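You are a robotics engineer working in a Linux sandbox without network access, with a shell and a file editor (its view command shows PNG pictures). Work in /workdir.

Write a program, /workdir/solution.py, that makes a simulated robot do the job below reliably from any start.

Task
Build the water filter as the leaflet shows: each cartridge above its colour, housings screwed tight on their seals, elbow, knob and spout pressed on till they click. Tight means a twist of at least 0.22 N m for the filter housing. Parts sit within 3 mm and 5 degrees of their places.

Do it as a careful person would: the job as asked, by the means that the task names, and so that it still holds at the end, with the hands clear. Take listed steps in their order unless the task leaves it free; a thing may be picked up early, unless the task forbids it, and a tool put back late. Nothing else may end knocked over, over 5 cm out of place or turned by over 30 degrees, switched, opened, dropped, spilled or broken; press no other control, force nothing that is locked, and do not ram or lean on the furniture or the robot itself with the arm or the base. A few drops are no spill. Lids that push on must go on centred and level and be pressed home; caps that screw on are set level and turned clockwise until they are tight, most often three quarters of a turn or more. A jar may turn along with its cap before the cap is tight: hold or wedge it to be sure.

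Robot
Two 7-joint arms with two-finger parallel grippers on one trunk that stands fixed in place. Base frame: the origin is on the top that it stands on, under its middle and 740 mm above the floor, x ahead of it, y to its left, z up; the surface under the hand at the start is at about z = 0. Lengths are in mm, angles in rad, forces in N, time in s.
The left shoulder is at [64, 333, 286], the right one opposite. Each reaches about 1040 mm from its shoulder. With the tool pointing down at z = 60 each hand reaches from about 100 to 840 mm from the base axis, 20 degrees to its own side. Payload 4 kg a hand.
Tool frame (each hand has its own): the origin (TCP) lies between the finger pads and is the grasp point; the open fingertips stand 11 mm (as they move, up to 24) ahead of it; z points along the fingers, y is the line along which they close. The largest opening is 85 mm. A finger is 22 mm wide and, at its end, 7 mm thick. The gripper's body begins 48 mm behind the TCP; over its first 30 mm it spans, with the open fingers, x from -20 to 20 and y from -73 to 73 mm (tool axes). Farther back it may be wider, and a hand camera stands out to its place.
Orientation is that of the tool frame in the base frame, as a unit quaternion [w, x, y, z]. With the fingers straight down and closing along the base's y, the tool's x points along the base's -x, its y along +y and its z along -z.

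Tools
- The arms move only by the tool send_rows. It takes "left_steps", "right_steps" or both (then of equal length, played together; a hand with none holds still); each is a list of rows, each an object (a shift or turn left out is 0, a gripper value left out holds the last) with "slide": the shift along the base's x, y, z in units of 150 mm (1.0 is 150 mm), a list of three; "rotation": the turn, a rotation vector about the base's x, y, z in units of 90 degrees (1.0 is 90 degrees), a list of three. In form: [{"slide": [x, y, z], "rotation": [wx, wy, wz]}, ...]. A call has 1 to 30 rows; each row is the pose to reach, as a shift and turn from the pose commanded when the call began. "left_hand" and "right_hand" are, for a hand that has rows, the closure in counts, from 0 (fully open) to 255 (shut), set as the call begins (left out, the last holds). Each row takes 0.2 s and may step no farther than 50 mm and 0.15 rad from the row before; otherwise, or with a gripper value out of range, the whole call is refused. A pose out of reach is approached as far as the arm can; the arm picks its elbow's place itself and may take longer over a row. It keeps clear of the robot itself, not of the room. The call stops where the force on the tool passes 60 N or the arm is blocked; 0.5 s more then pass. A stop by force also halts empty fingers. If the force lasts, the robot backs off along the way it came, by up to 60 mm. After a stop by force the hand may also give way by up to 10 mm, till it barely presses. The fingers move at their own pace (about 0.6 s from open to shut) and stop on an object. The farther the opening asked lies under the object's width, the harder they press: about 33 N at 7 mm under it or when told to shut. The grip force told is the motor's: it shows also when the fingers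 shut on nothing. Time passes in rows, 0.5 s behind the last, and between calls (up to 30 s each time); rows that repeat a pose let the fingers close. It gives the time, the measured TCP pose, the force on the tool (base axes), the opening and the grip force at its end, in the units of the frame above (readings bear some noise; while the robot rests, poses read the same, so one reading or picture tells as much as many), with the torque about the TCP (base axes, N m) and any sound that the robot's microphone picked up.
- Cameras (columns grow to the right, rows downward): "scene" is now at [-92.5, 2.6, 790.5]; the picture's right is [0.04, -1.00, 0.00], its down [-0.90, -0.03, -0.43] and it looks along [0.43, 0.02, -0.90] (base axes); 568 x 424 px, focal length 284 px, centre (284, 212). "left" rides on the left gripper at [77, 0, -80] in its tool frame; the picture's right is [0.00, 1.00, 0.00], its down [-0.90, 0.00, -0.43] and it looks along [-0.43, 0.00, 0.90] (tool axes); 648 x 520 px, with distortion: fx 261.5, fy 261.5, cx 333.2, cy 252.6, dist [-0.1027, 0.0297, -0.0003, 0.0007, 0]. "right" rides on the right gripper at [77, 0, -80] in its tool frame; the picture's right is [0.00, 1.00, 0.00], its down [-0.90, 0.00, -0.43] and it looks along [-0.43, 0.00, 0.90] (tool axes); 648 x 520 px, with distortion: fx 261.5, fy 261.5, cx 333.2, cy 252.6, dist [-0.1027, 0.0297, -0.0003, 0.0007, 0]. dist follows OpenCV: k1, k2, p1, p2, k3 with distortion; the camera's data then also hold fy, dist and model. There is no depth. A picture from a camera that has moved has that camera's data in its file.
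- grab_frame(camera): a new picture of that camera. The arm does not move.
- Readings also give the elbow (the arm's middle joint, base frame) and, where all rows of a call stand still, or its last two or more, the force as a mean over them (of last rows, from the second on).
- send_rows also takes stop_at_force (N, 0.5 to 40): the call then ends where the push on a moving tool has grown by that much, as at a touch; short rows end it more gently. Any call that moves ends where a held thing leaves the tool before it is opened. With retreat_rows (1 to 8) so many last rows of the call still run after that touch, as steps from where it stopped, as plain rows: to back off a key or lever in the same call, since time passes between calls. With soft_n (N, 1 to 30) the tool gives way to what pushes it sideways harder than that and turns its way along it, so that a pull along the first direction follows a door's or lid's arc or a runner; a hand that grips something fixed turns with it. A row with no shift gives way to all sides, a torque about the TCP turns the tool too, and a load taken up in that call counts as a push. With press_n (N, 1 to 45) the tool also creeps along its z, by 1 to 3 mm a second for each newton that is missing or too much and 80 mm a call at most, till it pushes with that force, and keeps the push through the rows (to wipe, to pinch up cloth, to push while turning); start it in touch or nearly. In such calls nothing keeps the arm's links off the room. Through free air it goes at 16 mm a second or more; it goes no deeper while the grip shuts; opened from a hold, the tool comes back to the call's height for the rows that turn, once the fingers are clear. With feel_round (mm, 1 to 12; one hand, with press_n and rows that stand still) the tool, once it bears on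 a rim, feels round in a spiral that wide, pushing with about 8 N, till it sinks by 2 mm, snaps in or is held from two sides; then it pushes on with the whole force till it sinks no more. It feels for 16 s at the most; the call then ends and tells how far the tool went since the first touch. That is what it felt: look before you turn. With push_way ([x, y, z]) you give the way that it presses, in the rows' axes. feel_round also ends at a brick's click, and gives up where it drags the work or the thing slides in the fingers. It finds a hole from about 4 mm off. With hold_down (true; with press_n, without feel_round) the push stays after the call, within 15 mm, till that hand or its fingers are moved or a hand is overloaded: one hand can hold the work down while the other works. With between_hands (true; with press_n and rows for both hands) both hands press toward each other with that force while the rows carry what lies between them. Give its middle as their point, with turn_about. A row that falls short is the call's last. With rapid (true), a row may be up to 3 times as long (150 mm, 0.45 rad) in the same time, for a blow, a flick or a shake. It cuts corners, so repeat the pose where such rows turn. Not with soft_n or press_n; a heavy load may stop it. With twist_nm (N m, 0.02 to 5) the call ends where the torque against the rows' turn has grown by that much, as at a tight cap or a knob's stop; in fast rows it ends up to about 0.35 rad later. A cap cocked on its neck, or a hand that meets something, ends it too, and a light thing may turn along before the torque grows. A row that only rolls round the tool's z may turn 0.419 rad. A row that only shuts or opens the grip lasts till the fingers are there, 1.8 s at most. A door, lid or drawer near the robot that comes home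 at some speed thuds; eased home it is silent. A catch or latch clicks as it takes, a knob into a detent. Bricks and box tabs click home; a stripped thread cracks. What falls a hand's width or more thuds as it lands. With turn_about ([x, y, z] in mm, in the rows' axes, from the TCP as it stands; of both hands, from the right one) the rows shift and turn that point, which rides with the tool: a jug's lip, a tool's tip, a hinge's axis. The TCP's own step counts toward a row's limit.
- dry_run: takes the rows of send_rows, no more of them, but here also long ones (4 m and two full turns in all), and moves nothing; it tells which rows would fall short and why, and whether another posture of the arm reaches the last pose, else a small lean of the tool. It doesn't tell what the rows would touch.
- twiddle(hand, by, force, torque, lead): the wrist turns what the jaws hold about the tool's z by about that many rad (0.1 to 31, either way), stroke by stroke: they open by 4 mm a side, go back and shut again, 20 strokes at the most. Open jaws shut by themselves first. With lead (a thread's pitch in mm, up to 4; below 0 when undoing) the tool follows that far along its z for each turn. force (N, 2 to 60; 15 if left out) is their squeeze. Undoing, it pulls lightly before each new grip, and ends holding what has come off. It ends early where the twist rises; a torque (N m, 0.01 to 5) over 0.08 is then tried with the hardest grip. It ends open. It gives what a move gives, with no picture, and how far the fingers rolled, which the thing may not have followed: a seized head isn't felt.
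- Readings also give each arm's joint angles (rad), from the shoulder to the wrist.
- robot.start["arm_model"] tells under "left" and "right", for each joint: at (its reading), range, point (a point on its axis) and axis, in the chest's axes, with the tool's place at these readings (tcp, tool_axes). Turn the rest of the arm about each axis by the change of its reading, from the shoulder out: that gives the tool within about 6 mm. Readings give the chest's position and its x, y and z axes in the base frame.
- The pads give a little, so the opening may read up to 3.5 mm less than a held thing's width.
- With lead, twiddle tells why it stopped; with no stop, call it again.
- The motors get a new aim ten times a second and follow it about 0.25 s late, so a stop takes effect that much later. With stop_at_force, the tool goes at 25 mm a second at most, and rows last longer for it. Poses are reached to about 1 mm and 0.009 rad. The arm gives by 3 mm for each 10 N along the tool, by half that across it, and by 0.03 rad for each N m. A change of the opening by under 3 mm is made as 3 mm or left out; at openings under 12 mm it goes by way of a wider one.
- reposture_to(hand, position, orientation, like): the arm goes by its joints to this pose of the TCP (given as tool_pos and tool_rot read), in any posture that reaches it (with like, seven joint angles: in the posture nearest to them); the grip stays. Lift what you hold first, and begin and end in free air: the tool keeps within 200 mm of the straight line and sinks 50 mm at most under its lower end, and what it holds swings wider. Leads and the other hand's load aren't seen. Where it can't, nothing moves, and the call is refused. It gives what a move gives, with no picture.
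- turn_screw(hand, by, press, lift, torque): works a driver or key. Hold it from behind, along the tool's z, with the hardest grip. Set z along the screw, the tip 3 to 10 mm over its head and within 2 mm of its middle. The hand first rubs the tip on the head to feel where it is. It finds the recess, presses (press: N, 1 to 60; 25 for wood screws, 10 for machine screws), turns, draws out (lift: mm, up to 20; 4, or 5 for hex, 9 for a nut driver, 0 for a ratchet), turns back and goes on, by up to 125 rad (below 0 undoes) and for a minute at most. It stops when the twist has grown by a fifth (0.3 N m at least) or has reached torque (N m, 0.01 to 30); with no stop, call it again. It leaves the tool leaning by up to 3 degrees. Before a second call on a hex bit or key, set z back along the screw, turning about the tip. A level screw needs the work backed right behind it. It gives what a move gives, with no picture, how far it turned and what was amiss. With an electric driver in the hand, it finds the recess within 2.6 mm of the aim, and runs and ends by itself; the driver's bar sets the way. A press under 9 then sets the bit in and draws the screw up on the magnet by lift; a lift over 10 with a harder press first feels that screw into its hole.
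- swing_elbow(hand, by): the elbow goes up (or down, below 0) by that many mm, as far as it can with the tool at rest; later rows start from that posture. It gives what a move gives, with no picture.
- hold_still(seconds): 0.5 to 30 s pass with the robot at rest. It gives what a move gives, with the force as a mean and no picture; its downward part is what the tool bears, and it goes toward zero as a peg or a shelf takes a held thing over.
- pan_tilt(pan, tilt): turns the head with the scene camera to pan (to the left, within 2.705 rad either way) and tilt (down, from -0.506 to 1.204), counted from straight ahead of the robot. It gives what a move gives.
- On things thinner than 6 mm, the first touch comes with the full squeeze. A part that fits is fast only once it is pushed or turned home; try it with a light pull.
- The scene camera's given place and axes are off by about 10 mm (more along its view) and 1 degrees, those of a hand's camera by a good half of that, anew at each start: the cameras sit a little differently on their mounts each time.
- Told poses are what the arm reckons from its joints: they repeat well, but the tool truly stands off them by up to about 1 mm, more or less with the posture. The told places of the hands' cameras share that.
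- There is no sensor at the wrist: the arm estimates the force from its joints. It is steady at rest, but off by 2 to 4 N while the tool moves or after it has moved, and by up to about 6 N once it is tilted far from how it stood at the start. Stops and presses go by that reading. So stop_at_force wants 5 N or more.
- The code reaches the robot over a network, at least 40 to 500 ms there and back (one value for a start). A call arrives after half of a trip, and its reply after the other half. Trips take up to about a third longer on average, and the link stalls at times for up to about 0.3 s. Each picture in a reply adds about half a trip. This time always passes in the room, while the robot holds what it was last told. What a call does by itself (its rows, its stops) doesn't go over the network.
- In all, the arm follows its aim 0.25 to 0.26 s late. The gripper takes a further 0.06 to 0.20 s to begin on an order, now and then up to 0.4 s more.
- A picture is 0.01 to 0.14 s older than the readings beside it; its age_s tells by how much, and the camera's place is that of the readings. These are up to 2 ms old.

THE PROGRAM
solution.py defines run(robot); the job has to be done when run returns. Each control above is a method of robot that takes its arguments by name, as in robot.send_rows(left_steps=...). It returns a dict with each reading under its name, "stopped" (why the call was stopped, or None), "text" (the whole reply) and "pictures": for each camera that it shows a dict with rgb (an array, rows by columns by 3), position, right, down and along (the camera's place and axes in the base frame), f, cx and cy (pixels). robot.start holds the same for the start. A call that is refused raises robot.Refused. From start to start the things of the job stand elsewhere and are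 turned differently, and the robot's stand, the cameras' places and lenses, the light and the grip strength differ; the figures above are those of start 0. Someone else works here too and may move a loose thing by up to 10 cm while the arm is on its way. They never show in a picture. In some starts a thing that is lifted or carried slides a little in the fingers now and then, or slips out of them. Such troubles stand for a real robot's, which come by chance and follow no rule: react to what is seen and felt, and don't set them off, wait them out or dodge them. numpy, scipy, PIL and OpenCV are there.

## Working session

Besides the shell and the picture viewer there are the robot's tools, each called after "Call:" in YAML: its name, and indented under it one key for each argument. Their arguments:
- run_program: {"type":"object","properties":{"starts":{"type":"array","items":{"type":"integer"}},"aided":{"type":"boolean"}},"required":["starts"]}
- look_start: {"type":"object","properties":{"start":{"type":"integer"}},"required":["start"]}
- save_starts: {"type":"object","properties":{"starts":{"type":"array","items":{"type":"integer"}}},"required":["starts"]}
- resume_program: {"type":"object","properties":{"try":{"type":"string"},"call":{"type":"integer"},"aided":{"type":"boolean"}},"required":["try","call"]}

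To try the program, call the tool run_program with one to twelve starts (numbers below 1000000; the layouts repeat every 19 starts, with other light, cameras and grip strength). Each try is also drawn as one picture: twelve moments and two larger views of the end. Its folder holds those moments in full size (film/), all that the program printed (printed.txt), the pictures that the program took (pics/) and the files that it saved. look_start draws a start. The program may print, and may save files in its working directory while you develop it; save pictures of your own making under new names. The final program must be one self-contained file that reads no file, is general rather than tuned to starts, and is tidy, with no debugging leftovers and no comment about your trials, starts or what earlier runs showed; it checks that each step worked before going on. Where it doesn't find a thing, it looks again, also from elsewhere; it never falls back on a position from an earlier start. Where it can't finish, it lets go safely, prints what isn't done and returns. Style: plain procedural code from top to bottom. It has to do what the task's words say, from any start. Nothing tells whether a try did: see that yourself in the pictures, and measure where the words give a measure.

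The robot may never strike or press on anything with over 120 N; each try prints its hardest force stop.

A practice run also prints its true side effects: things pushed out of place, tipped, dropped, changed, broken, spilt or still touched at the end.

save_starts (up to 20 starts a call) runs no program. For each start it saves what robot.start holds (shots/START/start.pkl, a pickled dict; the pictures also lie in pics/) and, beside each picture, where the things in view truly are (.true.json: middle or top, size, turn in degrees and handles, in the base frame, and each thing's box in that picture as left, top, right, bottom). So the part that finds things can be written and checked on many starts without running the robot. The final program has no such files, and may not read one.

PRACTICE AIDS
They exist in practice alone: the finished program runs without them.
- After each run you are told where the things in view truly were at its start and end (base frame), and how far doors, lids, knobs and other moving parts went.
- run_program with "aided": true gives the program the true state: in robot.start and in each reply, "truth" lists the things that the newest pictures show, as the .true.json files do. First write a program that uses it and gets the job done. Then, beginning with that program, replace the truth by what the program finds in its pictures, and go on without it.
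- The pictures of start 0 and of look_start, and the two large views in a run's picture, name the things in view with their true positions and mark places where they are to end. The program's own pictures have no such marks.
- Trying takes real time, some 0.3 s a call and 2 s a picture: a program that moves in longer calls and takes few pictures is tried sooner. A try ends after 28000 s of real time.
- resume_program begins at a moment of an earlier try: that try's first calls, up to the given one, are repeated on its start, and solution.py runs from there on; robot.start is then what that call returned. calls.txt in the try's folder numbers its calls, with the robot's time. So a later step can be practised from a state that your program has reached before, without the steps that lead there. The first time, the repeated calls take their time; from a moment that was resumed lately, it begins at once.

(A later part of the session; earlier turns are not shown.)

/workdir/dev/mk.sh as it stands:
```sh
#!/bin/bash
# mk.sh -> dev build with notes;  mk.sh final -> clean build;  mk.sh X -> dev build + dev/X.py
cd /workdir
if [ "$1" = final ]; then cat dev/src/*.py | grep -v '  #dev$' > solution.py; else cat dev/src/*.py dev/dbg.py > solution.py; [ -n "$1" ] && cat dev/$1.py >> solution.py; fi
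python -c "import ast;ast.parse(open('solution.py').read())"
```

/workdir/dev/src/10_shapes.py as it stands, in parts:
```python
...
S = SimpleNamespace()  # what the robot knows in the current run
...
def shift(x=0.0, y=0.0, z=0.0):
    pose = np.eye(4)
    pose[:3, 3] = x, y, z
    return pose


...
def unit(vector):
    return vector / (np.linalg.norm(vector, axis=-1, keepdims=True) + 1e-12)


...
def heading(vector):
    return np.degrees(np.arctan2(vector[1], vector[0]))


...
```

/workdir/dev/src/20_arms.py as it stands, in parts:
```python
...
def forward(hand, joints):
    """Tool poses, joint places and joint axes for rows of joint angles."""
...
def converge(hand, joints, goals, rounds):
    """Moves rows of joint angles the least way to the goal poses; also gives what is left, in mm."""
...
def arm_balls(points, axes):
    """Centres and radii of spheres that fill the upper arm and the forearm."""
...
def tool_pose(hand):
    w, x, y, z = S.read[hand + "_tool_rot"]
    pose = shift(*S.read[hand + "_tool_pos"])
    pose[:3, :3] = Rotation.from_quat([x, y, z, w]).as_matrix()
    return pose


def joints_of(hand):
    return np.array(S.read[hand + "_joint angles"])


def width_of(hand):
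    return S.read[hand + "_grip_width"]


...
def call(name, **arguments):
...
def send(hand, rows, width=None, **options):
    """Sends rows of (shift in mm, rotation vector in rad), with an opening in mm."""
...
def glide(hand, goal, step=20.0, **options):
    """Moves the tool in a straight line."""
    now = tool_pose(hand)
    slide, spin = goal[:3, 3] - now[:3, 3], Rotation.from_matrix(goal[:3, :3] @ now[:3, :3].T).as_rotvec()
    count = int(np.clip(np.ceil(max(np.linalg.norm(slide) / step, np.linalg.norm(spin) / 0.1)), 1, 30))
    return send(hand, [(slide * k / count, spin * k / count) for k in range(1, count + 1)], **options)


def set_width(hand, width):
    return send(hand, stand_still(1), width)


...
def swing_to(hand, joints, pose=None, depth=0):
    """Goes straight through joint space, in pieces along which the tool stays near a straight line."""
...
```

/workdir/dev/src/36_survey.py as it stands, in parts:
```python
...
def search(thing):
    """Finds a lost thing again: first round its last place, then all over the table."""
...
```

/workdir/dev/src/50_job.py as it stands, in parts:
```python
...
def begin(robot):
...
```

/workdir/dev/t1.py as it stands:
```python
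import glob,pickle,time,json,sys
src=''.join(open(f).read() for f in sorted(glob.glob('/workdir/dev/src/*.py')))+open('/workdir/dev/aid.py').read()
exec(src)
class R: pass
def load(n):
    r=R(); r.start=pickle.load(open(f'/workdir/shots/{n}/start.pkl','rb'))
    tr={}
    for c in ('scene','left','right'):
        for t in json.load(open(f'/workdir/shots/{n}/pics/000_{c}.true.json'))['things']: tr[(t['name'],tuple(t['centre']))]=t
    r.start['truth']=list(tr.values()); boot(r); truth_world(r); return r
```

```bash
cd /workdir; cat > dev/x1.py <<'E'

def _run(robot):
    begin(robot); S.wall=2000; S.furniture=[]
    hops=3 if abs(S.read['left_tool_pos'][0]-403.3)<1 else 1
    glide('left',shift(0,-60,70)@tool_pose('left'))
    a=np.array([0.75, 0.295, 0.80, 1.474, -0.213, 1.46, -2.70]); b=np.array([0.75, .04, 0.782, .6, -0.853, 1.3, -2.66]); out=[]
    for k in range(4):
        try: swing_to('left',a,None,0); break
        except Setback as e: pass
    for k in range(130 if hops==3 else 260):
        s,e=((a,b),(b,a))[k%2]
        for q in np.linspace(s,e,hops+1)[1:]:
            t=S.read['clock']; q=q+S.dice.normal(0,.01,7); d=np.abs(q-joints_of('left')).max()
            try: swing_to('left',q,None,3); out.append((S.read['clock']-t-2.9*d,np.abs(joints_of('left')-q).max(),d))
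            except Setback as e: out.append((-1,0,d))
    out=np.array(out); print(hops,len(out),'refused',np.flatnonzero(out[:,0]==-1),'dur',np.median(out[:,0]),np.sort(out[:,0])[-10:],np.argsort(out[:,0])[-10:],'dev',np.sort(out[:,1])[-6:])
E
dev/mk.sh x1
```

```text
(no output)
```

Call:
run_program:
  starts: [0,19]
  aided: true

```text
start 0: the program ran to its end; ended at 753 s after 392 calls; force stops 0; side effects: none; picture: runs/035_start0/film.png
truly, at the start (base frame, mm): housing seal middle [253.0, 78.0, 19.0], turned -89.0 degrees; sediment cartridge middle [411.0, -310.0, 40.0], turned 155.0 degrees; housing seal middle [254.0, -7.0, 19.0], turned -89.0 degrees; carbon cartridge middle [97.0, 16.0, 40.0], turned 74.0 degrees; housing seal middle [255.0, -92.0, 19.0], turned -89.0 degrees; mineral cartridge middle [263.0, -244.0, 40.0], turned -15.0 degrees; filter housing middle [437.0, 371.0, 26.0], turned -2.0 degrees; filter housing middle [345.0, 261.0, 26.0], turned 100.0 degrees; filter housing middle [239.0, 303.0, 26.0], turned 94.0 degrees; inlet elbow middle [169.0, -48.0, 8.0], turned 158.0 degrees; valve knob middle [473.0, -189.0, 12.0], turned 31.0 degrees; swivel spout middle [452.0, -253.0, 9.0], turned -77.0 degrees; filter base middle [365.0, 10.0, 25.0], turned -90.0 degrees; seal board middle [254.0, -7.0, 12.0], turned -89.0 degrees; filter leaflet middle [610.0, 123.0, 133.0], turned -87.0 degrees; tap cover middle [400.0, -385.0, 19.0], turned -90.0 degrees
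truly, at the end (base frame, mm): housing seal middle [253.0, 78.0, 19.0], turned -89.0 degrees; sediment cartridge middle [411.0, -310.0, 40.0], turned 155.0 degrees; housing seal middle [254.0, -7.0, 19.0], turned -89.0 degrees; carbon cartridge middle [97.0, 16.0, 40.0], turned 74.0 degrees; housing seal middle [255.0, -92.0, 19.0], turned -89.0 degrees; mineral cartridge middle [263.0, -244.0, 40.0], turned -15.0 degrees; filter housing middle [437.0, 371.0, 26.0], turned -2.0 degrees; filter housing middle [345.0, 261.0, 26.0], turned 100.0 degrees; filter housing middle [239.0, 303.0, 26.0], turned 94.0 degrees; inlet elbow middle [169.0, -48.0, 8.0], turned 158.0 degrees; valve knob middle [473.0, -189.0, 12.0], turned 31.0 degrees; swivel spout middle [452.0, -253.0, 9.0], turned -77.0 degrees; filter base middle [365.0, 10.0, 25.0], turned -90.0 degrees; seal board middle [254.0, -7.0, 12.0], turned -89.0 degrees; filter leaflet middle [610.0, 123.0, 133.0], turned -87.0 degrees; tap cover middle [400.0, -385.0, 19.0], turned -90.0 degrees
3 390 refused [] dur 1.0103986992322205 [1.78 1.79 1.79 1.79 1.8  1.8  1.81 1.81 1.85 1.9 ] [120 133 112  24  12 160 344  95  16 124] dev [0.17 0.17 0.17 0.18 0.18 0.19]
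real 243 cpu 2

start 19: the program ran to its end; ended at 757 s after 262 calls; force stops 1, the hardest at 60 N; side effects: none; picture: runs/035_start19/film.png
truly, at the start (base frame, mm): housing seal middle [253.0, 78.0, 19.0], turned -89.0 degrees; sediment cartridge middle [411.0, -310.0, 40.0], turned 155.0 degrees; housing seal middle [254.0, -7.0, 19.0], turned -89.0 degrees; carbon cartridge middle [97.0, 16.0, 40.0], turned 74.0 degrees; housing seal middle [255.0, -92.0, 19.0], turned -89.0 degrees; mineral cartridge middle [263.0, -244.0, 40.0], turned -15.0 degrees; filter housing middle [437.0, 371.0, 26.0], turned -2.0 degrees; filter housing middle [345.0, 261.0, 26.0], turned 100.0 degrees; filter housing middle [239.0, 303.0, 26.0], turned 94.0 degrees; inlet elbow middle [169.0, -48.0, 8.0], turned 158.0 degrees; valve knob middle [473.0, -189.0, 12.0], turned 31.0 degrees; swivel spout middle [452.0, -253.0, 9.0], turned -77.0 degrees; filter base middle [365.0, 10.0, 25.0], turned -90.0 degrees; filter leaflet middle [610.0, 123.0, 133.0], turned -87.0 degrees; seal board middle [254.0, -7.0, 12.0], turned -89.0 degrees; tap cover middle [400.0, -385.0, 19.0], turned -90.0 degrees
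truly, at the end (base frame, mm): housing seal middle [253.0, 78.0, 19.0], turned -89.0 degrees; sediment cartridge middle [411.0, -310.0, 40.0], turned 155.0 degrees; housing seal middle [254.0, -7.0, 19.0], turned -89.0 degrees; carbon cartridge middle [97.0, 16.0, 40.0], turned 74.0 degrees; housing seal middle [255.0, -92.0, 19.0], turned -89.0 degrees; mineral cartridge middle [263.0, -244.0, 40.0], turned -15.0 degrees; filter housing middle [437.0, 371.0, 26.0], turned -2.0 degrees; filter housing middle [345.0, 261.0, 26.0], turned 100.0 degrees; filter housing middle [239.0, 303.0, 26.0], turned 94.0 degrees; inlet elbow middle [169.0, -48.0, 8.0], turned 158.0 degrees; valve knob middle [473.0, -189.0, 12.0], turned 31.0 degrees; swivel spout middle [452.0, -253.0, 9.0], turned -77.0 degrees; filter base middle [365.0, 10.0, 25.0], turned -90.0 degrees; filter leaflet middle [610.0, 123.0, 133.0], turned -87.0 degrees; seal board middle [254.0, -7.0, 12.0], turned -89.0 degrees; tap cover middle [400.0, -385.0, 19.0], turned -90.0 degrees
1 260 refused [ 36  39  90 110 137 174 201 215 228 249 252] dur 0.5015640034392395 [0.97 0.98 1.02 1.02 1.03 1.03 1.06 1.09 1.25 1.26] [ 70  91 253 229   4  83 202  61 140 132] dev [0.18 0.18 0.19 0.19 0.2  0.27]
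real 245 cpu 2
```

```bash
cd /workdir; cat > dev/b2.py <<'E'
exec(open('/workdir/dev/t2.py').read())
import glob
for f in sorted(glob.glob('/workdir/runs/035_start19/log.pkl')):
    L=pickle.load(open(f,'rb')); prev=dict(L[0]['out'])
    for i,l in enumerate(L):
        if l['name']=='reposture_to':
            h=l['args']['hand']; a=np.array(prev[h+'_joint angles']); like=np.array(l['args']['like'])
            if not l['out']: print(f[14:25],i,h[0],l['err'][:12],a.round(2),like.round(2))
            elif l['out']['stopped']: print('STOP',i,l['out']['clock']-prev['clock'],a.round(2),like.round(2),l['out']['text'])
        if l['out']: prev.update({k:v for k,v in l['out'].items() if k!='pictures'})
E
python dev/b2.py 2>&1 | cut -c1-230 | tail -60
```

```text
035_start19 39 l it found no  [ 0.74  0.28  0.8   1.48 -0.22  1.46 -2.71] [ 0.76  0.03  0.79  0.61 -0.86  1.3  -2.67]
035_start19 42 l it found no  [ 0.61  0.04  0.63  0.57 -0.82  1.32 -2.68] [ 0.74  0.29  0.8   1.47 -0.22  1.45 -2.69]
035_start19 93 l it found no  [ 0.74  0.28  0.76  1.48 -0.22  1.45 -2.71] [ 0.74  0.04  0.79  0.6  -0.85  1.31 -2.64]
035_start19 113 l it found no  [ 0.73  0.31  0.76  1.48 -0.2   1.44 -2.71] [ 0.76  0.04  0.76  0.61 -0.86  1.29 -2.65]
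035_start19 140 l it found no  [ 0.64  0.04  0.67  0.6  -0.85  1.3  -2.66] [ 0.76  0.27  0.8   1.48 -0.22  1.44 -2.7 ]
STOP 177 2.099999999999909 [ 0.73  0.29  0.77  1.47 -0.2   1.46 -2.7 ] [ 0.76  0.04  0.77  0.59 -0.85  1.29 -2.66] clock: 520.3
left_tool_pos: [485.4, 327.7, 577.0]
left_tool_rot: [0.2, -0.017, 0.973, -0.118]
left_contact_force: [0.2, -2.4, 0.2]
left_torque: [0.46, 0.15, 0.01]
left_grip_width: 85.1
left_grip_force: 0.1
left_joint angles: [0.527, 0.086, 0.883, 1.023, -0.421, 1.728, -2.971]
left_elbow: [98.8, 316.0, 704.9]
right_tool_pos: [452.3, -80.6, 300.4]
right_tool_rot: [0.0, 0.0, 1.0, 0.0]
right_contact_force: [0.7, -0.5, -1.0]
right_torque: [0.13, 0.1, 0.08]
right_grip_width: 85.1
right_grip_force: 0.0
right_joint angles: [0.33, 0.41, -0.356, 1.389, 0.143, 1.368, 2.454]
right_elbow: [219.1, -282.1, 673.1]
the left forearm leant on something, up to 22 N
chest position: [-0.1, -0.0, 285.8]
chest axes: [[1.0, 0.0001, 0.0], [-0.0001, 1.0, 0.0002], [0.0, -0.0002, 1.0]]
head pan, tilt: [-0.026, 1.147]
stops so far: 1, the hardest at 60 N
stopped (left hand): the force on the tool passed its limit at 60 N (the readings are from after the stop); the commanded pose is now the measured one
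035_start19 204 l it found no  [ 0.64  0.02  0.68  0.6  -0.83  1.31 -2.66] [ 0.76  0.3   0.79  1.47 -0.23  1.45 -2.7 ]
035_start19 218 l it found no  [ 0.6   0.04  0.65  0.58 -0.85  1.3  -2.67] [ 0.74  0.3   0.81  1.47 -0.21  1.46 -2.7 ]
035_start19 231 l it found no  [ 0.72  0.3   0.79  1.49 -0.2   1.44 -2.71] [ 0.74  0.04  0.78  0.6  -0.84  1.3  -2.68]
035_start19 252 l it found no  [ 0.64  0.04  0.66  0.6  -0.83  1.29 -2.67] [ 0.76  0.3   0.8   1.48 -0.21  1.47 -2.71]
035_start19 255 l it found no  [ 0.74  0.29  0.78  1.46 -0.2   1.48 -2.71] [ 0.78  0.04  0.79  0.59 -0.85  1.29 -2.67]
```

```bash
cd /workdir; cat > dev/b2.py <<'E'
exec(open('/workdir/dev/t2.py').read())
def note(*a): pass
def note_call(*a): pass
import glob
D=[]
for f in sorted(glob.glob('/workdir/runs/02[3-9]*/log.pkl')+glob.glob('/workdir/runs/03[2345]*/log.pkl')):
    L=pickle.load(open(f,'rb')); prev=dict(L[0]['out']); r=R(); r.start=L[0]['out']; begin(r)
    for i,l in enumerate(L):
        if l['name']=='reposture_to':
            h=l['args']['hand']; a=np.array(prev[h+'_joint angles']); like=np.array(l['args']['like'])
            T=forward(h,np.linspace(a,like,21))[0]; p=T[:,:3,3]; u=unit(p[-1]-p[0]); d=p-p[0]; s=np.clip(d@u,0,np.linalg.norm(d[-1])); b=np.linalg.norm(d-s[:,None]*u,axis=1).max()
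            kind=1 if not l['out'] else 2 if l['out']['stopped'] else 0
            D.append((kind,b,np.abs(like-a).max(),np.linalg.norm(d[-1]),f[14:17]>'030',f[14:25],i))
        if l['out']: prev.update({k:v for k,v in l['out'].items() if k!='pictures'})
X=np.array([d[:5] for d in D],float)
for test in (0,1):
  Y=X[X[:,4]==test]
  for name,c,bins in (('bulge',1,[0,10,20,40,60,80,90,100,110,130,200]),('dq',2,[0,.2,.35,.5,.7,1,1.5,2,7]),('len',3,[0,100,200,300,400,500,600,2000])):
    print(test,name,[(b,int(((Y[:,c]>=b)&(Y[:,c]<e)).sum()),int(((Y[:,c]>=b)&(Y[:,c]<e)&(Y[:,0]>0)).sum())) for b,e in zip(bins,bins[1:])])
for d in D:
    if d[0] and not d[4]: print(np.round(d[:4],2),d[5:])
E
python dev/b2.py 2>&1 | cut -c1-230 | tail -60
```

```text
0 bulge [(0, 439, 2), (10, 192, 3), (20, 265, 1), (40, 274, 4), (60, 158, 2), (80, 34, 0), (90, 40, 0), (100, 30, 1), (110, 57, 0), (130, 42, 1)]
0 dq [(0, 104, 0), (0.2, 191, 4), (0.35, 148, 0), (0.5, 313, 5), (0.7, 283, 1), (1, 171, 2), (1.5, 56, 0), (2, 265, 2)]
0 len [(0, 368, 2), (100, 230, 2), (200, 220, 3), (300, 213, 2), (400, 257, 0), (500, 98, 4), (600, 145, 1)]
1 bulge [(0, 239, 0), (10, 380, 0), (20, 3, 0), (40, 0, 0), (60, 52, 0), (80, 44, 2), (90, 60, 2), (100, 268, 14), (110, 39, 0), (130, 0, 0)]
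1 dq [(0, 203, 0), (0.2, 414, 0), (0.35, 2, 0), (0.5, 50, 0), (0.7, 362, 18), (1, 52, 0), (1.5, 1, 0), (2, 1, 0)]
1 len [(0, 230, 0), (100, 136, 0), (200, 257, 0), (300, 0, 0), (400, 50, 0), (500, 360, 18), (600, 52, 0)]
[  1.    54.21   0.62 531.01] ('025_start1/', 189)
[  1.    14.78   0.31 279.41] ('025_start1/', 191)
[  1.    58.01   0.63 574.63] ('025_start1/', 194)
[  1.    20.3    0.53 170.03] ('025_start1/', 232)
[  1.    45.66   2.61 313.34] ('025_start1/', 294)
[  1.    68.17   2.12 260.22] ('025_start1/', 357)
[  1.    56.54   1.28 301.73] ('028_start1/', 345)
[  1.    17.34   0.63 168.74] ('028_start1/', 347)
[ 1.    4.78  0.3  86.7 ] ('028_start1/', 349)
[ 1.    1.08  0.26 44.22] ('028_start1/', 351)
[  1.    74.94   0.65 571.09] ('028_start1/', 354)
[  1.    19.13   0.35 291.24] ('028_start1/', 356)
[  1.   136.27   1.3  777.77] ('028_start1/', 359)
[  2.   102.05   0.87 585.06] ('028_start7/', 2)
```

```bash
cd /workdir; tail -n 3 runs/028_start{0,1,16}/printed.txt; tail -1 runs/028_start1/calls.txt; awk '{print $4}' runs/028_start1/calls.txt | sort | uniq -c; cat > dev/b2.py <<'E'
exec(open('/workdir/dev/t2.py').read())
def note(*a): pass
def note_call(*a): pass
import glob
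for f in ('028_start1','028_start0','025_start2'):
    L=pickle.load(open(f'/workdir/runs/{f}/log.pkl','rb')); prev=dict(L[0]['out']); r=R(); r.start=L[0]['out']; begin(r); tot=0;hops=0; T={}; E=[]; n=0; ok=0; okrad=0
    for i,l in enumerate(L):
        if l['out'] and i: T[l['name']]=T.get(l['name'],0)+l['out']['clock']-prev['clock']
        if l['name']=='reposture_to' and l['out']:
            h=l['args']['hand']; a=np.array(prev[h+'_joint angles']); like=np.array(l['args']['like']); d=np.linalg.norm(like-a); tot+=d; hops+=np.ceil(d/.38); n+=1
            rows=np.linspace(a,like,31); G=forward(h,rows)[0]; q=a[None]; dev=0
            for g,w in zip(G,rows): q=converge(h,q,g[None],3)[0]; dev=max(dev,np.abs(q-w).max())
            ok+=dev<.25; okrad+=d*(dev<.25)
        if l['name']=='send_rows' and l['out']:
            h='left' if 'left_steps' in l['args'] else 'right'; a=np.array(prev[h+'_joint angles']); b=np.array(l['out'][h+'_joint angles'])
            if np.abs(a-b).max()>.1:
                A,B=forward(h,np.array([a,b]))[0]; q=a[None]
                for k in np.linspace(0,1,8): q=converge(h,q,(A*(1-k)+B*k)[None],3)[0]
                E.append(np.abs(q-b).max()/np.abs(a-b).max())
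        if l['out']: prev.update({k:v for k,v in l['out'].items() if k!='pictures'})
    print(f,n,round(tot),hops,'rows ok',ok,round(okrad),{k:round(v) for k,v in T.items()},np.percentile(E,[50,90,100]))
E
python dev/b2.py 2>&1 | cut -c1-230 | tail -60
```

```text
==> runs/028_start0/printed.txt <==
housing: the housing cannot be put down as it is held
Not done: housing, housing, housing, knob, elbow, spout
real 789 cpu 162

==> runs/028_start1/printed.txt <==
housing: it found no way there; nothing moved
real 1084 cpu 263

==> runs/028_start16/printed.txt <==
seal: the seal was not found
Not done: seal, white cartridge, black cartridge, orange cartridge, housing, housing, housing, knob, elbow, spout
real 699 cpu 238
588 1366.9 s reposture_to
    152 grab_frame
      2 pan_tilt
    178 reposture_to
    253 send_rows
      3 twiddle
Traceback (most recent call last):
  File "/workdir/dev/b2.py", line 8, in <module>
    if l['out'] and i: T[l['name']]=T.get(l['name'],0)+l['out']['clock']-prev['clock']
                                                       ~~~~~~~~^^^^^^^^^
KeyError: 'clock'
```

```bash
cd /workdir; sed -i "s/if l\['out'\] and i:/if l['out'] and i and 'clock' in l['out']:/" dev/b2.py; python dev/b2.py 2>&1 | cut -c1-230 | tail -60
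```

```text
028_start1 178 175 540.0 rows ok 140 104 {'reposture_to': 605, 'pan_tilt': 3, 'send_rows': 559, 'twiddle': 200} [0.03 0.08 0.14]
028_start0 72 85 261.0 rows ok 47 36 {'reposture_to': 328, 'pan_tilt': 4, 'send_rows': 413, 'twiddle': 137} [0.02 0.05 0.19]
025_start2 68 70 220.0 rows ok 54 41 {'reposture_to': 294, 'pan_tilt': 4, 'send_rows': 317} [0.03 0.04 0.04]
```

```bash
cd /workdir; cat > dev/b2.py <<'E'
exec(open('/workdir/dev/t2.py').read())
def note(*a): pass
def note_call(*a): pass
import glob,re
L=pickle.load(open(f'/workdir/runs/035_start19/log.pkl','rb')); r=R(); r.start=L[0]['out']; begin(r)
t,p,ax=forward('left',np.array([0.527, 0.086, 0.883, 1.023, -0.421, 1.728, -2.971]));c,rad=arm_balls(p,ax);print((c[0,:,1]+rad).round())
for f in sorted(glob.glob('/workdir/runs/02[67]*/dbg.txt')):
    s=open(f).read(); w=re.search(r'wall ([\d.]+)',s); b=re.search(r'found filter base \S+ at ([\d.-]+),([\d.-]+)',s); h=re.search(r'head \S+ \S+ (\S+)',s)
    L=pickle.load(open(f.replace('dbg.txt','log.pkl'),'rb')); st=L[0]['out']; r=R(); r.start=st; begin(r)
    t,p,ax=forward('left',joints_of('left'));c,rad=arm_balls(p,ax)
    by=float(b[2]); print(f[18:26],b[1],by,'wall-by',round(float(w[1])-by),'head edge',round(float(h[1])-by),'tool y',round(st['left_tool_pos'][1]-by),'arm',round((c[0,:,1]+rad).max()-by),st['left_tool_pos'],st['right_tool_pos'],np.round(st['left_joint angles'],1))
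E
python dev/b2.py 2>&1 | cut -c1-230 | tail -60
```

```text
[383. 379. 376. 372. 342. 394. 390. 402. 416. 431. 420. 457.]
start19/ 365.0 6.7 wall-by 444 head edge 417 tool y 323 arm 384 [320.1, 329.8, 339.4] [452.2, -80.4, 300.6] [-1.2 -0.2 -0.9  1.8 -0.2  1.4 -2.9]
start20/ 264.6 9.4 wall-by 442 head edge 423 tool y 250 arm 412 [379.3, 259.8, 347.7] [449.7, -91.5, 314.9] [-0.3  0.1 -0.5  1.7  0.   1.4  2.9]
start21/ 364.9 59.2 wall-by 444 head edge 429 tool y 344 arm 406 [480.3, 403.7, 351.8] [373.5, -42.7, 331.5] [ 0.3  0.3  0.7  1.4 -0.2  1.5 -2.8]
start22/ 364.8 360.6 wall-by 442 head edge 455 tool y 98 arm 159 [412.9, 458.9, 288.6] [371.2, 59.5, 228.9] [-0.   0.2  0.4  1.7 -0.1  1.2 -2.7]
start23/ 364.8 59.8 wall-by 443 head edge 416 tool y 338 arm 396 [370.5, 397.4, 359.7] [375.8, -20.1, 257.9] [-2.1 -0.2 -1.6  1.7 -0.2  1.5 -2.6]
start24/ 364.5 60.2 wall-by 443 head edge 448 tool y 360 arm 422 [343.8, 420.5, 358.4] [375.9, 3.4, 277.0] [-0.4 -0.  -0.1  1.7 -0.   1.4 -2.8]
start25/ 365.0 110.1 wall-by 441 head edge 426 tool y 332 arm 393 [315.4, 442.5, 354.8] [375.6, 17.3, 349.9] [-0.6 -0.1 -0.1  1.8 -0.   1.4 -2.7]
start26/ 365.9 60.5 wall-by 442 head edge 440 tool y 350 arm 410 [500.5, 411.0, 292.4] [373.7, -44.1, 337.2] [ 0.4  0.4  0.8  1.5 -0.3  1.4 -2.7]
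start27/ 364.8 60.1 wall-by 443 head edge 424 tool y 356 arm 417 [350.3, 415.6, 358.8] [376.0, 11.6, 280.2] [-0.3 -0.  -0.   1.7  0.   1.4 -2.9]
start28/ 365.4 60.5 wall-by 442 head edge 464 tool y 324 arm 383 [252.6, 384.7, 265.6] [375.8, 21.9, 294.8] [-0.9 -0.2 -0.5  2.2 -0.1  1.2 -2.7]
start29/ 314.9 209.9 wall-by 441 head edge 466 tool y 266 arm 324 [396.8, 476.0, 348.4] [376.0, 10.3, 280.9] [ 0.5  0.2  1.1  1.6 -0.2  1.4 -2.5]
start3/d 364.9 360.0 wall-by 443 head edge 476 tool y 235 arm 291 [413.4, 594.7, 281.0] [373.2, 49.0, 253.2] [-0.3  0.4  0.4  1.5 -0.2  1.3 -2.3]
start30/ 365.1 109.5 wall-by 442 head edge 450 tool y 337 arm 396 [309.2, 446.1, 326.2] [374.3, 36.1, 309.0] [-0.8 -0.1 -0.3  1.9 -0.   1.3 -2.7]
start31/ 364.9 259.4 wall-by 440 head edge 449 tool y 201 arm 262 [425.1, 460.5, 342.7] [371.9, 57.5, 228.8] [-0.   0.2  0.4  1.5 -0.1  1.4 -2.7]
start32/ 314.9 110.2 wall-by 441 head edge 402 tool y 314 arm 375 [339.3, 424.5, 359.0] [373.2, 46.7, 333.3] [-0.4 -0.  -0.   1.7  0.   1.4 -2.8]
start33/ 365.0 260.0 wall-by 443 head edge 420 tool y 352 arm 408 [438.5, 611.6, 319.9] [371.6, 57.6, 286.9] [-0.4  0.4  0.4  1.3 -0.2  1.4 -2.4]
start34/ 364.1 60.1 wall-by 443 head edge 460 tool y 324 arm 382 [251.3, 384.5, 263.4] [372.6, 51.8, 278.2] [-1.4 -0.3 -0.8  2.2 -0.2  1.2 -2.4]
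start35/ 364.5 360.1 wall-by 443 head edge 400 tool y 144 arm 203 [385.2, 503.8, 356.6] [451.4, 85.9, 275.1] [-0.1  0.1  0.4  1.6 -0.1  1.5 -2.6]
start36/ 364.9 259.3 wall-by 444 head edge 437 tool y 266 arm 323 [428.3, 525.3, 301.7] [374.6, 32.8, 277.1] [ 0.1  0.3  0.8  1.6 -0.2  1.3 -2.4]
start37/ 315.1 10.3 wall-by 441 head edge 426 tool y 255 arm 431 [474.6, 265.3, 276.9] [442.9, -123.4, 288.3] [-0.2  0.3 -0.5  1.6  0.2  1.3  2.8]
```

```bash
cd /workdir; grep -n -B14 -A12 twiddle runs/028_start0/dbg.txt | cut -c1-250 | head -60; grep -h twiddle runs/028_start1/dbg.txt runs/025_start*/dbg.txt | cut -c1-250
```

```text
152- 223 p223  556.3 held 0 prior housing 0.87 at 129.7,134.3,54.2 tilt 0.2 yaw -60.3 | err 0.7,0.3,0.2 true tilt 0 yaw 29.0
153- 229 p229  564.0 confirm housing 0.83 at 130.3,134.7,46.0 tilt 0.0 yaw -59.7 | err 0.3,-0.3,0.0 true tilt 0 yaw 29.0
154- 229 p229  564.0 move housing right (0, 0, 0, 0) open 73.0 last True cost 1.7
155- 236 p236  583.1 confirm housing 0.64 at 128.9,134.7,46.0 tilt 0.0 yaw -59.7 | err -1.1,-0.3,0.0 true tilt 0 yaw 29.0
156- 238 p238  585.9 confirm housing 0.70 at 130.0,135.8,46.0 tilt 0.0 yaw -58.5 | err 0.0,0.8,0.0 true tilt 0 yaw 29.0
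157- 240 p238  590.7   send_rows right {'right_hand': 255} p [130.0, 135.6, 85.0] F [0.1, -0.6, -0.1] w 50.4   
158- 241 p241  590.7 confirm housing 0.57 at 129.1,136.0,46.3 tilt 0.2 yaw -58.6 | err -0.9,1.0,0.3 true tilt 0 yaw 29.0
159- 241 p241  590.7 looks housing 0.85 at 130.0,135.9,48.3 tilt 0.2 yaw -58.6 | err -0.0,0.9,2.3 true tilt 0 yaw 29.0
160- 243 p243  593.8 held 0 prior housing 0.78 at 129.5,136.2,96.2 tilt 0.2 yaw -58.6 | err -0.5,1.2,0.2 true tilt 0 yaw 29.0
161- 246 p246  599.2 held 0 prior housing 0.77 at 364.9,94.7,195.8 tilt 0.3 yaw -89.9 | err -0.1,1.7,-0.2 true tilt 0 yaw -2.0
162- 246 p246  599.2 confirm filter base 0.90 at 365.9,11.8,25.0 tilt 0.0 yaw 0.1 | err 0.9,1.8,0.0 true tilt 0 yaw -90.0
163- 249 p249  604.5 held 0 prior housing 0.71 at 365.4,96.6,104.5 tilt 0.3 yaw -90.1 | err 0.4,1.6,-1.5 true tilt 0 yaw -2.0
164- 249 p249  604.5 confirm filter base 0.77 at 365.7,10.5,25.0 tilt 0.0 yaw 0.2 | err 0.7,0.5,0.0 true tilt 0 yaw -90.0
165- 252 p249  610.6   send_rows right {'stop_at_force': 8} p [365.9, 95.7, 129.8] F [-0.3, -0.4, 0.1] w 50.4  stopped in row 8 (right hand): the force on the tool changed by as much as was asked; the commanded pose now l 
166: 255 p249  683.5   twiddle right {'by': 16} p [364.8, 96.0, 126.0] F [0.9, -0.9, 0.0] w 74.8  the twist at the wrist rose to the torque asked for 12.549
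167: 256 p249  699.2   twiddle right {'by': 16} p [365.3, 96.2, 126.6] F [0.1, 0.2, -0.9] w 75.7  the twist at the wrist rose to the torque asked for 0.838
168: 257 p249  726.0   twiddle right {'by': 16} p [367.0, 95.1, 127.6] F [0.8, 0.0, -0.7] w 75.1  the twist at the wrist rose to the torque asked for 2.862
169: 258 p249  738.2   twiddle right {'by': 16} p [366.9, 95.1, 127.2] F [0.6, 0.6, 0.6] w 64.0  the twist at the wrist rose to the torque asked for 0.017
170: 259 p249  749.9   twiddle right {'by': 16} p [367.1, 94.9, 126.9] F [-0.5, 0.0, 0.0] w 64.0  the twist at the wrist rose to the torque asked for 0.017
171- 259 p249  749.9 SETBACK the housing does not come tight
172- 260 p249  751.9 move housing right (0, 0, 0, 0) open 73.0 last True cost 0.8
173- 263 p263  757.5 confirm housing 0.67 at 367.1,94.4,91.0 tilt 0.0 yaw -86.7 | err 1.1,-0.6,6.0 true tilt 0 yaw -15.0
174- 265 p265  760.2 confirm housing 0.68 at 367.0,94.1,91.0 tilt 0.0 yaw -88.5 | err 1.0,-0.9,6.0 true tilt 0 yaw -15.0
175- 267 p265  764.9   send_rows right {'right_hand': 255} p [367.2, 93.9, 128.9] F [2.6, -0.7, 0.0] w 50.8   
176- 268 p268  764.9 confirm housing 0.57 at 367.0,94.0,90.2 tilt 0.3 yaw -87.7 | err 1.0,-1.0,5.2 true tilt 0 yaw -15.0
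177- 268 p268  764.9 looks housing 0.83 at 367.2,94.1,87.9 tilt 0.9 yaw -87.6 | err 1.2,-0.9,2.9 true tilt 0 yaw -15.0
178- 270 p270  768.2 held 2 prior housing 0.34 at 365.6,93.0,138.4 tilt 0.3 yaw -88.1 | err -0.4,-7.0,5.4 true tilt 12 yaw -16.0
179- 270 p270  768.2 SLID housing 0.87 at 366.0,98.5,138.2 tilt 12.6 yaw -88.2 | err -0.0,-1.5,5.2 true tilt 12 yaw -16.0
180- 272 p272  771.2 held 2 prior housing 0.16 at 364.9,96.4,193.2 tilt 0.5 yaw -60.2 | err 5.9,-8.6,5.2 true tilt 27 yaw 8.0
181- 272 p272  771.2 SLID housing 0.92 at 362.9,99.9,189.9 tilt 12.4 yaw -60.2 | err 3.9,-5.1,1.9 true tilt 27 yaw 8.0
182- 272 p272  771.2 confirm filter base 0.08 at 364.7,10.1,25.0 tilt 0.0 yaw 0.3 | err -5.3,-45.9,-72.0 true tilt 27 yaw -71.0
 260 p254  600.3   twiddle left {'by': 16} p [265.4, 95.3, 124.5] F [-2.1, 0.9, 1.5] w 74.8  the twist at the wrist rose to the torque asked for 12.462
 320 p314  766.2   twiddle left {'by': 16} p [265.2, 10.2, 124.6] F [1.4, 1.9, 0.1] w 74.5  the twist at the wrist rose to the torque asked for 12.444
 395 p389  967.0   twiddle right {'by': 16} p [265.2, -75.3, 124.6] F [1.2, 0.4, 1.2] w 74.8  the twist at the wrist rose to the torque asked for 12.409
 258 p252  613.5   twiddle left {'by': 16} p [264.7, 94.9, 123.6] F [-0.7, 0.1, 1.1] w 74.8  the twist at the wrist rose to the torque asked for 12.357
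 339 p333  813.6   twiddle left {'by': 16} p [263.9, 10.3, 124.6] F [-0.1, 0.8, 0.5] w 75.3  the twist at the wrist rose to the torque asked for 12.601
 340 p333  825.8   twiddle left {'by': 16} p [264.4, 9.9, 123.7] F [-1.5, 0.2, 0.8] w 74.5  the twist at the wrist rose to the torque asked for 0.017
 395 p389  973.0   twiddle right {'by': 16} p [264.9, -75.0, 124.7] F [1.4, -0.1, 1.0] w 75.3  the twist at the wrist rose to the torque asked for 12.305
```

```bash
cd /workdir; for r in 028_start1 025_start1; do grep -B4 -A4 twiddle runs/$r/dbg.txt | grep -E 'twiddle|held|seated' | cut -c1-200; done; python - <<'E'
import pickle
L=pickle.load(open('/workdir/runs/028_start0/log.pkl','rb'))
for i in (252,253,254,255,256,257,258,259):
    o=L[i]['out']; print(i,L[i]['name'],o['right_tool_pos'],o['right_torque'],[ (t['centre'],t['yaw'],{k:v for k,v in t.items() if k not in('name','centre','yaw','size','tilt','box','boxes')}) for t in o.get('truth',[]) if t['name'] in('filter housing',) and t['centre'][2]>80])
print(L[255]['out']['text'])
E
```

```text
 251 p251  517.8 held 0 prior housing 0.79 at 264.3,94.9,195.8 tilt 0.2 yaw 90.0 | err -0.7,-0.1,-0.2 true tilt 0 yaw -179.0
 254 p254  522.5 held 0 prior housing 0.88 at 264.8,95.0,104.8 tilt 0.0 yaw 90.0 | err -0.2,0.0,-0.2 true tilt 0 yaw -179.0
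 260 p254  600.3   twiddle left {'by': 16} p [265.4, 95.3, 124.5] F [-2.1, 0.9, 1.5] w 74.8  the twist at the wrist rose to the torque asked for 12.462
 262 p262  602.1 seated housing 0.84 at 264.4,94.3,87.3 tilt 0.8 yaw 90.9 | err -0.6,-0.7,2.3 true tilt 0 yaw 169.0
 311 p311  686.3 held 0 prior housing 0.73 at 264.1,10.8,195.3 tilt 0.0 yaw 89.7 | err 0.1,0.8,0.3 true tilt 0 yaw 173.0
 314 p314  690.8 held 0 prior housing 0.77 at 264.4,10.2,104.9 tilt 0.0 yaw 89.7 | err 0.4,0.2,-0.1 true tilt 0 yaw 173.0
 320 p314  766.2   twiddle left {'by': 16} p [265.2, 10.2, 124.6] F [1.4, 1.9, 0.1] w 74.5  the twist at the wrist rose to the torque asked for 12.444
 322 p322  768.0 seated housing 0.86 at 264.6,9.6,86.3 tilt 1.3 yaw 89.0 | err -0.4,-0.4,1.3 true tilt 0 yaw 162.0
 389 p389  901.2 held 0 prior housing 0.83 at 265.2,-75.4,105.0 tilt 0.2 yaw 149.9 | err 0.2,-0.4,1.0 true tilt 0 yaw -125.0
 395 p389  967.0   twiddle right {'by': 16} p [265.2, -75.3, 124.6] F [1.2, 0.4, 1.2] w 74.8  the twist at the wrist rose to the torque asked for 12.409
 397 p397  968.7 seated housing 0.81 at 267.4,-75.8,84.2 tilt 2.2 yaw 149.9 | err 3.4,-0.8,-0.8 true tilt 0 yaw -138.0
 252 p252  547.6 held 1 prior housing 0.89 at 264.8,95.7,104.8 tilt 0.1 yaw 89.9 | err -0.2,0.7,1.8 true tilt 1 yaw -168.0
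 252 p252  547.6 held housing 0.89 at 265.3,96.4,105.6 tilt 0.3 yaw 89.9 | err 0.3,1.4,2.6 true tilt 1 yaw -168.0
 258 p252  613.5   twiddle left {'by': 16} p [264.7, 94.9, 123.6] F [-0.7, 0.1, 1.1] w 74.8  the twist at the wrist rose to the torque asked for 12.357
 260 p260  615.1 seated housing 0.82 at 264.5,94.1,85.9 tilt 0.6 yaw 88.4 | err -0.5,-0.9,0.9 true tilt 0 yaw -178.0
 333 p333  747.0 held 1 prior housing 0.84 at 264.8,10.1,105.2 tilt 0.2 yaw 59.8 | err -0.2,0.1,0.2 true tilt 1 yaw 151.0
 333 p333  747.0 held housing 0.84 at 265.2,9.4,105.6 tilt 0.6 yaw 59.8 | err 0.2,-0.6,0.6 true tilt 1 yaw 151.0
 339 p333  813.6   twiddle left {'by': 16} p [263.9, 10.3, 124.6] F [-0.1, 0.8, 0.5] w 75.3  the twist at the wrist rose to the torque asked for 12.601
 340 p333  825.8   twiddle left {'by': 16} p [264.4, 9.9, 123.7] F [-1.5, 0.2, 0.8] w 74.5  the twist at the wrist rose to the torque asked for 0.017
 342 p342  827.4 seated housing 0.88 at 264.1,10.1,86.6 tilt 1.4 yaw 61.2 | err -0.9,0.1,1.6 true tilt 0 yaw 139.0
 389 p389  906.7 held 1 prior housing 0.86 at 264.4,-74.5,104.2 tilt 0.3 yaw -150.0 | err -0.6,0.5,0.2 true tilt 1 yaw -58.0
 389 p389  906.7 held housing 0.86 at 267.3,-74.5,106.8 tilt 2.1 yaw -149.9 | err 2.3,0.5,2.8 true tilt 1 yaw -58.0
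 395 p389  973.0   twiddle right {'by': 16} p [264.9, -75.0, 124.7] F [1.4, -0.1, 1.0] w 75.3  the twist at the wrist rose to the torque asked for 12.305
 397 p397  974.6 seated housing 0.80 at 264.5,-75.4,86.9 tilt 0.9 yaw -149.6 | err -0.5,-0.4,1.9 true tilt 0 yaw -64.0
252 send_rows [365.9, 95.7, 129.8] [0.11, 0.08, -0.01] [([365.0, 95.0, 91.0], -1.0, {'foot_top_z': [45.0, 137.0]})]
253 send_rows [365.8, 94.5, 129.8] [0.19, 0.11, 0.07] [([365.0, 95.0, 91.0], -1.0, {'foot_top_z': [45.0, 137.0]})]
254 send_rows [365.9, 95.7, 129.9] [0.06, -0.05, 0.06] [([365.0, 95.0, 91.0], -1.0, {'foot_top_z': [45.0, 137.0]})]
255 twiddle [364.8, 96.0, 126.0] [0.1, 0.36, 0.09] [([365.0, 95.0, 85.0], -13.0, {'foot_top_z': [39.0, 131.0]})]
256 twiddle [365.3, 96.2, 126.6] [0.04, 0.27, -0.03] [([365.0, 95.0, 85.0], -14.0, {'foot_top_z': [39.0, 131.0]})]
257 twiddle [367.0, 95.1, 127.6] [-0.11, 0.23, 0.05] [([366.0, 95.0, 85.0], -15.0, {'foot_top_z': [39.0, 131.0]})]
258 twiddle [366.9, 95.1, 127.2] [-0.07, 0.23, -0.05] [([366.0, 95.0, 85.0], -15.0, {'foot_top_z': [39.0, 131.0]})]
259 twiddle [367.1, 94.9, 126.9] [-0.14, -0.07, 0.13] [([366.0, 95.0, 85.0], -15.0, {'foot_top_z': [39.0, 131.0]})]
clock: 683.5
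left_tool_pos: [515.0, 186.9, 899.5]
left_tool_rot: [0.625, 0.269, 0.725, -0.105]
left_contact_force: [2.1, 1.4, 1.8]
left_mean force: [2.09, 1.45, 1.82]
left_torque: [0.1, 0.05, -0.27]
left_grip_width: 60.1
left_grip_force: 0.0
left_joint angles: [-2.431, -0.054, -2.126, 0.597, -0.855, 1.312, -2.519]
left_elbow: [71.0, 300.0, 705.9]
right_tool_pos: [364.8, 96.0, 126.0]
right_tool_rot: [0.005, 0.907, 0.421, -0.009]
right_contact_force: [0.9, -0.9, 0.0]
right_mean force: [1.13, -0.76, 0.21]
right_torque: [0.1, 0.36, 0.09]
right_grip_width: 74.8
right_grip_force: 0.1
right_joint angles: [0.815, 0.71, -0.225, 1.457, 0.171, 1.016, -0.211]
right_elbow: [251.0, -134.9, 605.9]
chest position: [-0.1, -0.0, 285.8]
chest axes: [[1.0, 0.0, 0.0], [0.0, 1.0, 0.0], [0.0, 0.0, 1.0]]
head pan, tilt: [-0.098, 1.148]
fingers rolled: 12.549
strokes: 7
stopped: the twist at the wrist rose to the torque asked for
```

```bash
cd /workdir; cat > dev/x1.py <<'E'

def run(robot):
    S.robot=robot; S.read=dict(robot.start); S.held={}; h='right'
    def tr():
        t=robot.grab_frame(camera='right')['truth']
        return [(u['centre'],u['yaw']) for u in t if u['name'] in('filter housing','filter base') and u['centre'][0]>300 and abs(u['centre'][1])<150]
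    r=call('twiddle',hand=h,by=11.6,force=30,torque=0.35,lead=3); print(r['stopped'],r['fingers rolled'],tr())
    set_width(h,0); print(width_of(h),S.read['right_grip_force'])
    for k in range(30):
        d=0.1 if k<5 else 0.03
        send(h,[(np.zeros(3),np.array([0,0,-d]))]*3); t=tool_pose(h)
        print(k,round(heading(t[:3,0]),1),S.read['right_torque'][2],S.read.get('heard') or '',tr())
E
dev/mk.sh x1
```

```text
(no output)
```

Call:
resume_program:
  try: "028_start0"
  call: 254
  aided: true

```text
start 0: the program ran to its end; ended at 743 s after 63 calls; force stops 0; side effects: wf housing1 is still touched; picture: runs/036_start0/film.png
truly, at the start (base frame, mm): housing seal middle [253.0, 78.0, 19.0], turned -89.0 degrees; sediment cartridge middle [411.0, -310.0, 40.0], turned 155.0 degrees; housing seal middle [254.0, -7.0, 19.0], turned -89.0 degrees; carbon cartridge middle [97.0, 16.0, 40.0], turned 74.0 degrees; housing seal middle [255.0, -92.0, 19.0], turned -89.0 degrees; mineral cartridge middle [263.0, -244.0, 40.0], turned -15.0 degrees; filter housing middle [437.0, 371.0, 26.0], turned -2.0 degrees; filter housing middle [345.0, 261.0, 26.0], turned 100.0 degrees; filter housing middle [239.0, 303.0, 26.0], turned 94.0 degrees; inlet elbow middle [169.0, -48.0, 8.0], turned 158.0 degrees; valve knob middle [473.0, -189.0, 12.0], turned 31.0 degrees; swivel spout middle [452.0, -253.0, 9.0], turned -77.0 degrees; filter base middle [365.0, 10.0, 25.0], turned -90.0 degrees; seal board middle [254.0, -7.0, 12.0], turned -89.0 degrees; filter leaflet middle [610.0, 123.0, 133.0], turned -87.0 degrees; tap cover middle [400.0, -385.0, 19.0], turned -90.0 degrees
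truly, at the end (base frame, mm): housing seal middle [361.0, 10.0, 38.0], turned -122.0 degrees; sediment cartridge middle [358.0, 95.0, 76.0], turned -165.0 degrees; housing seal middle [360.0, 95.0, 38.0], turned -59.0 degrees; carbon cartridge middle [359.0, 10.0, 76.0], turned -17.0 degrees; housing seal middle [362.0, -75.0, 38.0], turned -91.0 degrees; mineral cartridge middle [361.0, -75.0, 76.0], turned 5.0 degrees; filter housing middle [437.0, 371.0, 26.0], turned -2.0 degrees; filter housing middle [358.0, 95.0, 87.0], turned 5.0 degrees; filter housing middle [239.0, 303.0, 26.0], turned 94.0 degrees; inlet elbow middle [169.0, -48.0, 8.0], turned 158.0 degrees; valve knob middle [473.0, -189.0, 12.0], turned 31.0 degrees; swivel spout middle [452.0, -253.0, 9.0], turned -77.0 degrees; filter base middle [361.0, 10.0, 27.0], turned -89.0 degrees; seal board middle [254.0, -6.0, 12.0], turned -89.0 degrees; filter leaflet middle [610.0, 123.0, 133.0], turned -87.0 degrees
None 11.606 [([365.0, 95.0, 85.0], 54.0), ([365.0, 10.0, 25.0], -90.0)]
50.1 33.1
0 -130.6 0.02  [([365.0, 95.0, 85.0], 49.0), ([365.0, 10.0, 25.0], -90.0)]
1 -136.2 -0.02  [([365.0, 95.0, 85.0], 43.0), ([365.0, 10.0, 25.0], -90.0)]
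2 -141.8 0.06  [([365.0, 95.0, 85.0], 37.0), ([365.0, 10.0, 25.0], -90.0)]
3 -147.4 0.02  [([365.0, 95.0, 85.0], 32.0), ([365.0, 10.0, 25.0], -90.0)]
4 -153.2 0.03  [([365.0, 95.0, 85.0], 26.0), ([365.0, 10.0, 25.0], -90.0)]
5 -154.9 0.04  [([365.0, 95.0, 85.0], 24.0), ([365.0, 10.0, 25.0], -90.0)]
6 -156.7 -0.04  [([365.0, 95.0, 85.0], 23.0), ([365.0, 10.0, 25.0], -90.0)]
7 -158.4 -0.04  [([365.0, 95.0, 85.0], 21.0), ([365.0, 10.0, 25.0], -90.0)]
8 -160.2 0.03  [([365.0, 95.0, 85.0], 19.0), ([365.0, 10.0, 25.0], -90.0)]
9 -161.9 -0.04  [([365.0, 95.0, 85.0], 17.0), ([365.0, 10.0, 25.0], -90.0)]
10 -163.6 0.02  [([365.0, 95.0, 85.0], 16.0), ([365.0, 10.0, 25.0], -90.0)]
11 -165.3 0.14  [([365.0, 95.0, 85.0], 14.0), ([365.0, 10.0, 25.0], -90.0)]
12 -167.0 0.19  [([365.0, 95.0, 85.0], 12.0), ([365.0, 10.0, 25.0], -90.0)]
13 -168.8 0.11  [([365.0, 95.0, 85.0], 11.0), ([365.0, 10.0, 25.0], -90.0)]
14 -170.4 -0.01  [([365.0, 95.0, 85.0], 9.0), ([365.0, 10.0, 25.0], -90.0)]
15 -172.3 0.03  [([365.0, 95.0, 85.0], 7.0), ([365.0, 10.0, 25.0], -90.0)]
16 -173.9 -0.02  [([365.0, 95.0, 85.0], 5.0), ([365.0, 10.0, 25.0], -90.0)]
17 -174.8 0.03  [([364.0, 95.0, 85.0], 4.0), ([365.0, 10.0, 25.0], -90.0)]
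18 -174.8 0.02  [([364.0, 95.0, 85.0], 5.0), ([365.0, 10.0, 25.0], -90.0)]
19 -175.0 0.07  [([364.0, 95.0, 85.0], 4.0), ([365.0, 10.0, 25.0], -90.0)]
20 -174.7 0.01  [([363.0, 95.0, 85.0], 5.0), ([364.0, 10.0, 25.0], -90.0)]
21 -175.0 0.04  [([363.0, 95.0, 86.0], 4.0), ([364.0, 10.0, 26.0], -90.0)]
22 -174.7 0.09  [([361.0, 95.0, 86.0], 5.0), ([363.0, 10.0, 26.0], -89.0)]
23 -174.7 0.01  [([361.0, 95.0, 86.0], 5.0), ([363.0, 10.0, 26.0], -89.0)]
24 -174.7 0.12  [([360.0, 95.0, 86.0], 5.0), ([363.0, 10.0, 26.0], -89.0)]
25 -174.7 0.05  [([359.0, 95.0, 86.0], 5.0), ([362.0, 10.0, 26.0], -89.0)]
26 -174.6 0.05  [([359.0, 95.0, 86.0], 5.0), ([362.0, 10.0, 26.0], -89.0)]
27 -174.6 0.04  [([358.0, 95.0, 87.0], 5.0), ([362.0, 10.0, 27.0], -89.0)]
28 -174.6 -0.01  [([358.0, 95.0, 87.0], 5.0), ([362.0, 10.0, 27.0], -89.0)]
29 -174.8 0.01  [([358.0, 95.0, 87.0], 5.0), ([361.0, 10.0, 27.0], -89.0)]
```

```bash
cd /workdir; cat > dev/x1.py <<'E'

def run(robot):
    S.robot=robot; S.read=dict(robot.start); S.held={}; h='right'
    def tr():
        t=robot.grab_frame(camera='right')['truth']
        return [(u['centre'][0],u['centre'][2],u['yaw']) for u in t if u['name'] in('filter housing','filter base') and u['centre'][0]>300 and abs(u['centre'][1])<150]
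    r=call('twiddle',hand=h,by=12.2,force=30,torque=0.35,lead=3); print(r['stopped'],r['fingers rolled'],tr(),S.read['right_joint angles'])
    send(h,[(np.zeros(3),np.array([0,0,.1*k])) for k in range(1,16)])
    set_width(h,0); print(width_of(h),S.read['right_grip_force'])
    for k in range(32):
        d=0.1 if k<2 else 0.022
        send(h,[(np.zeros(3),np.array([0,0,-d]))]*1); call('hold_still',seconds=1); t=tool_pose(h)
        print(k,round(heading(t[:3,0]),1),S.read['right_torque'][2],S.read.get('heard') or '',tr())
    set_width(h,70); print(tr())
E
dev/mk.sh x1
```

```text
(no output)
```

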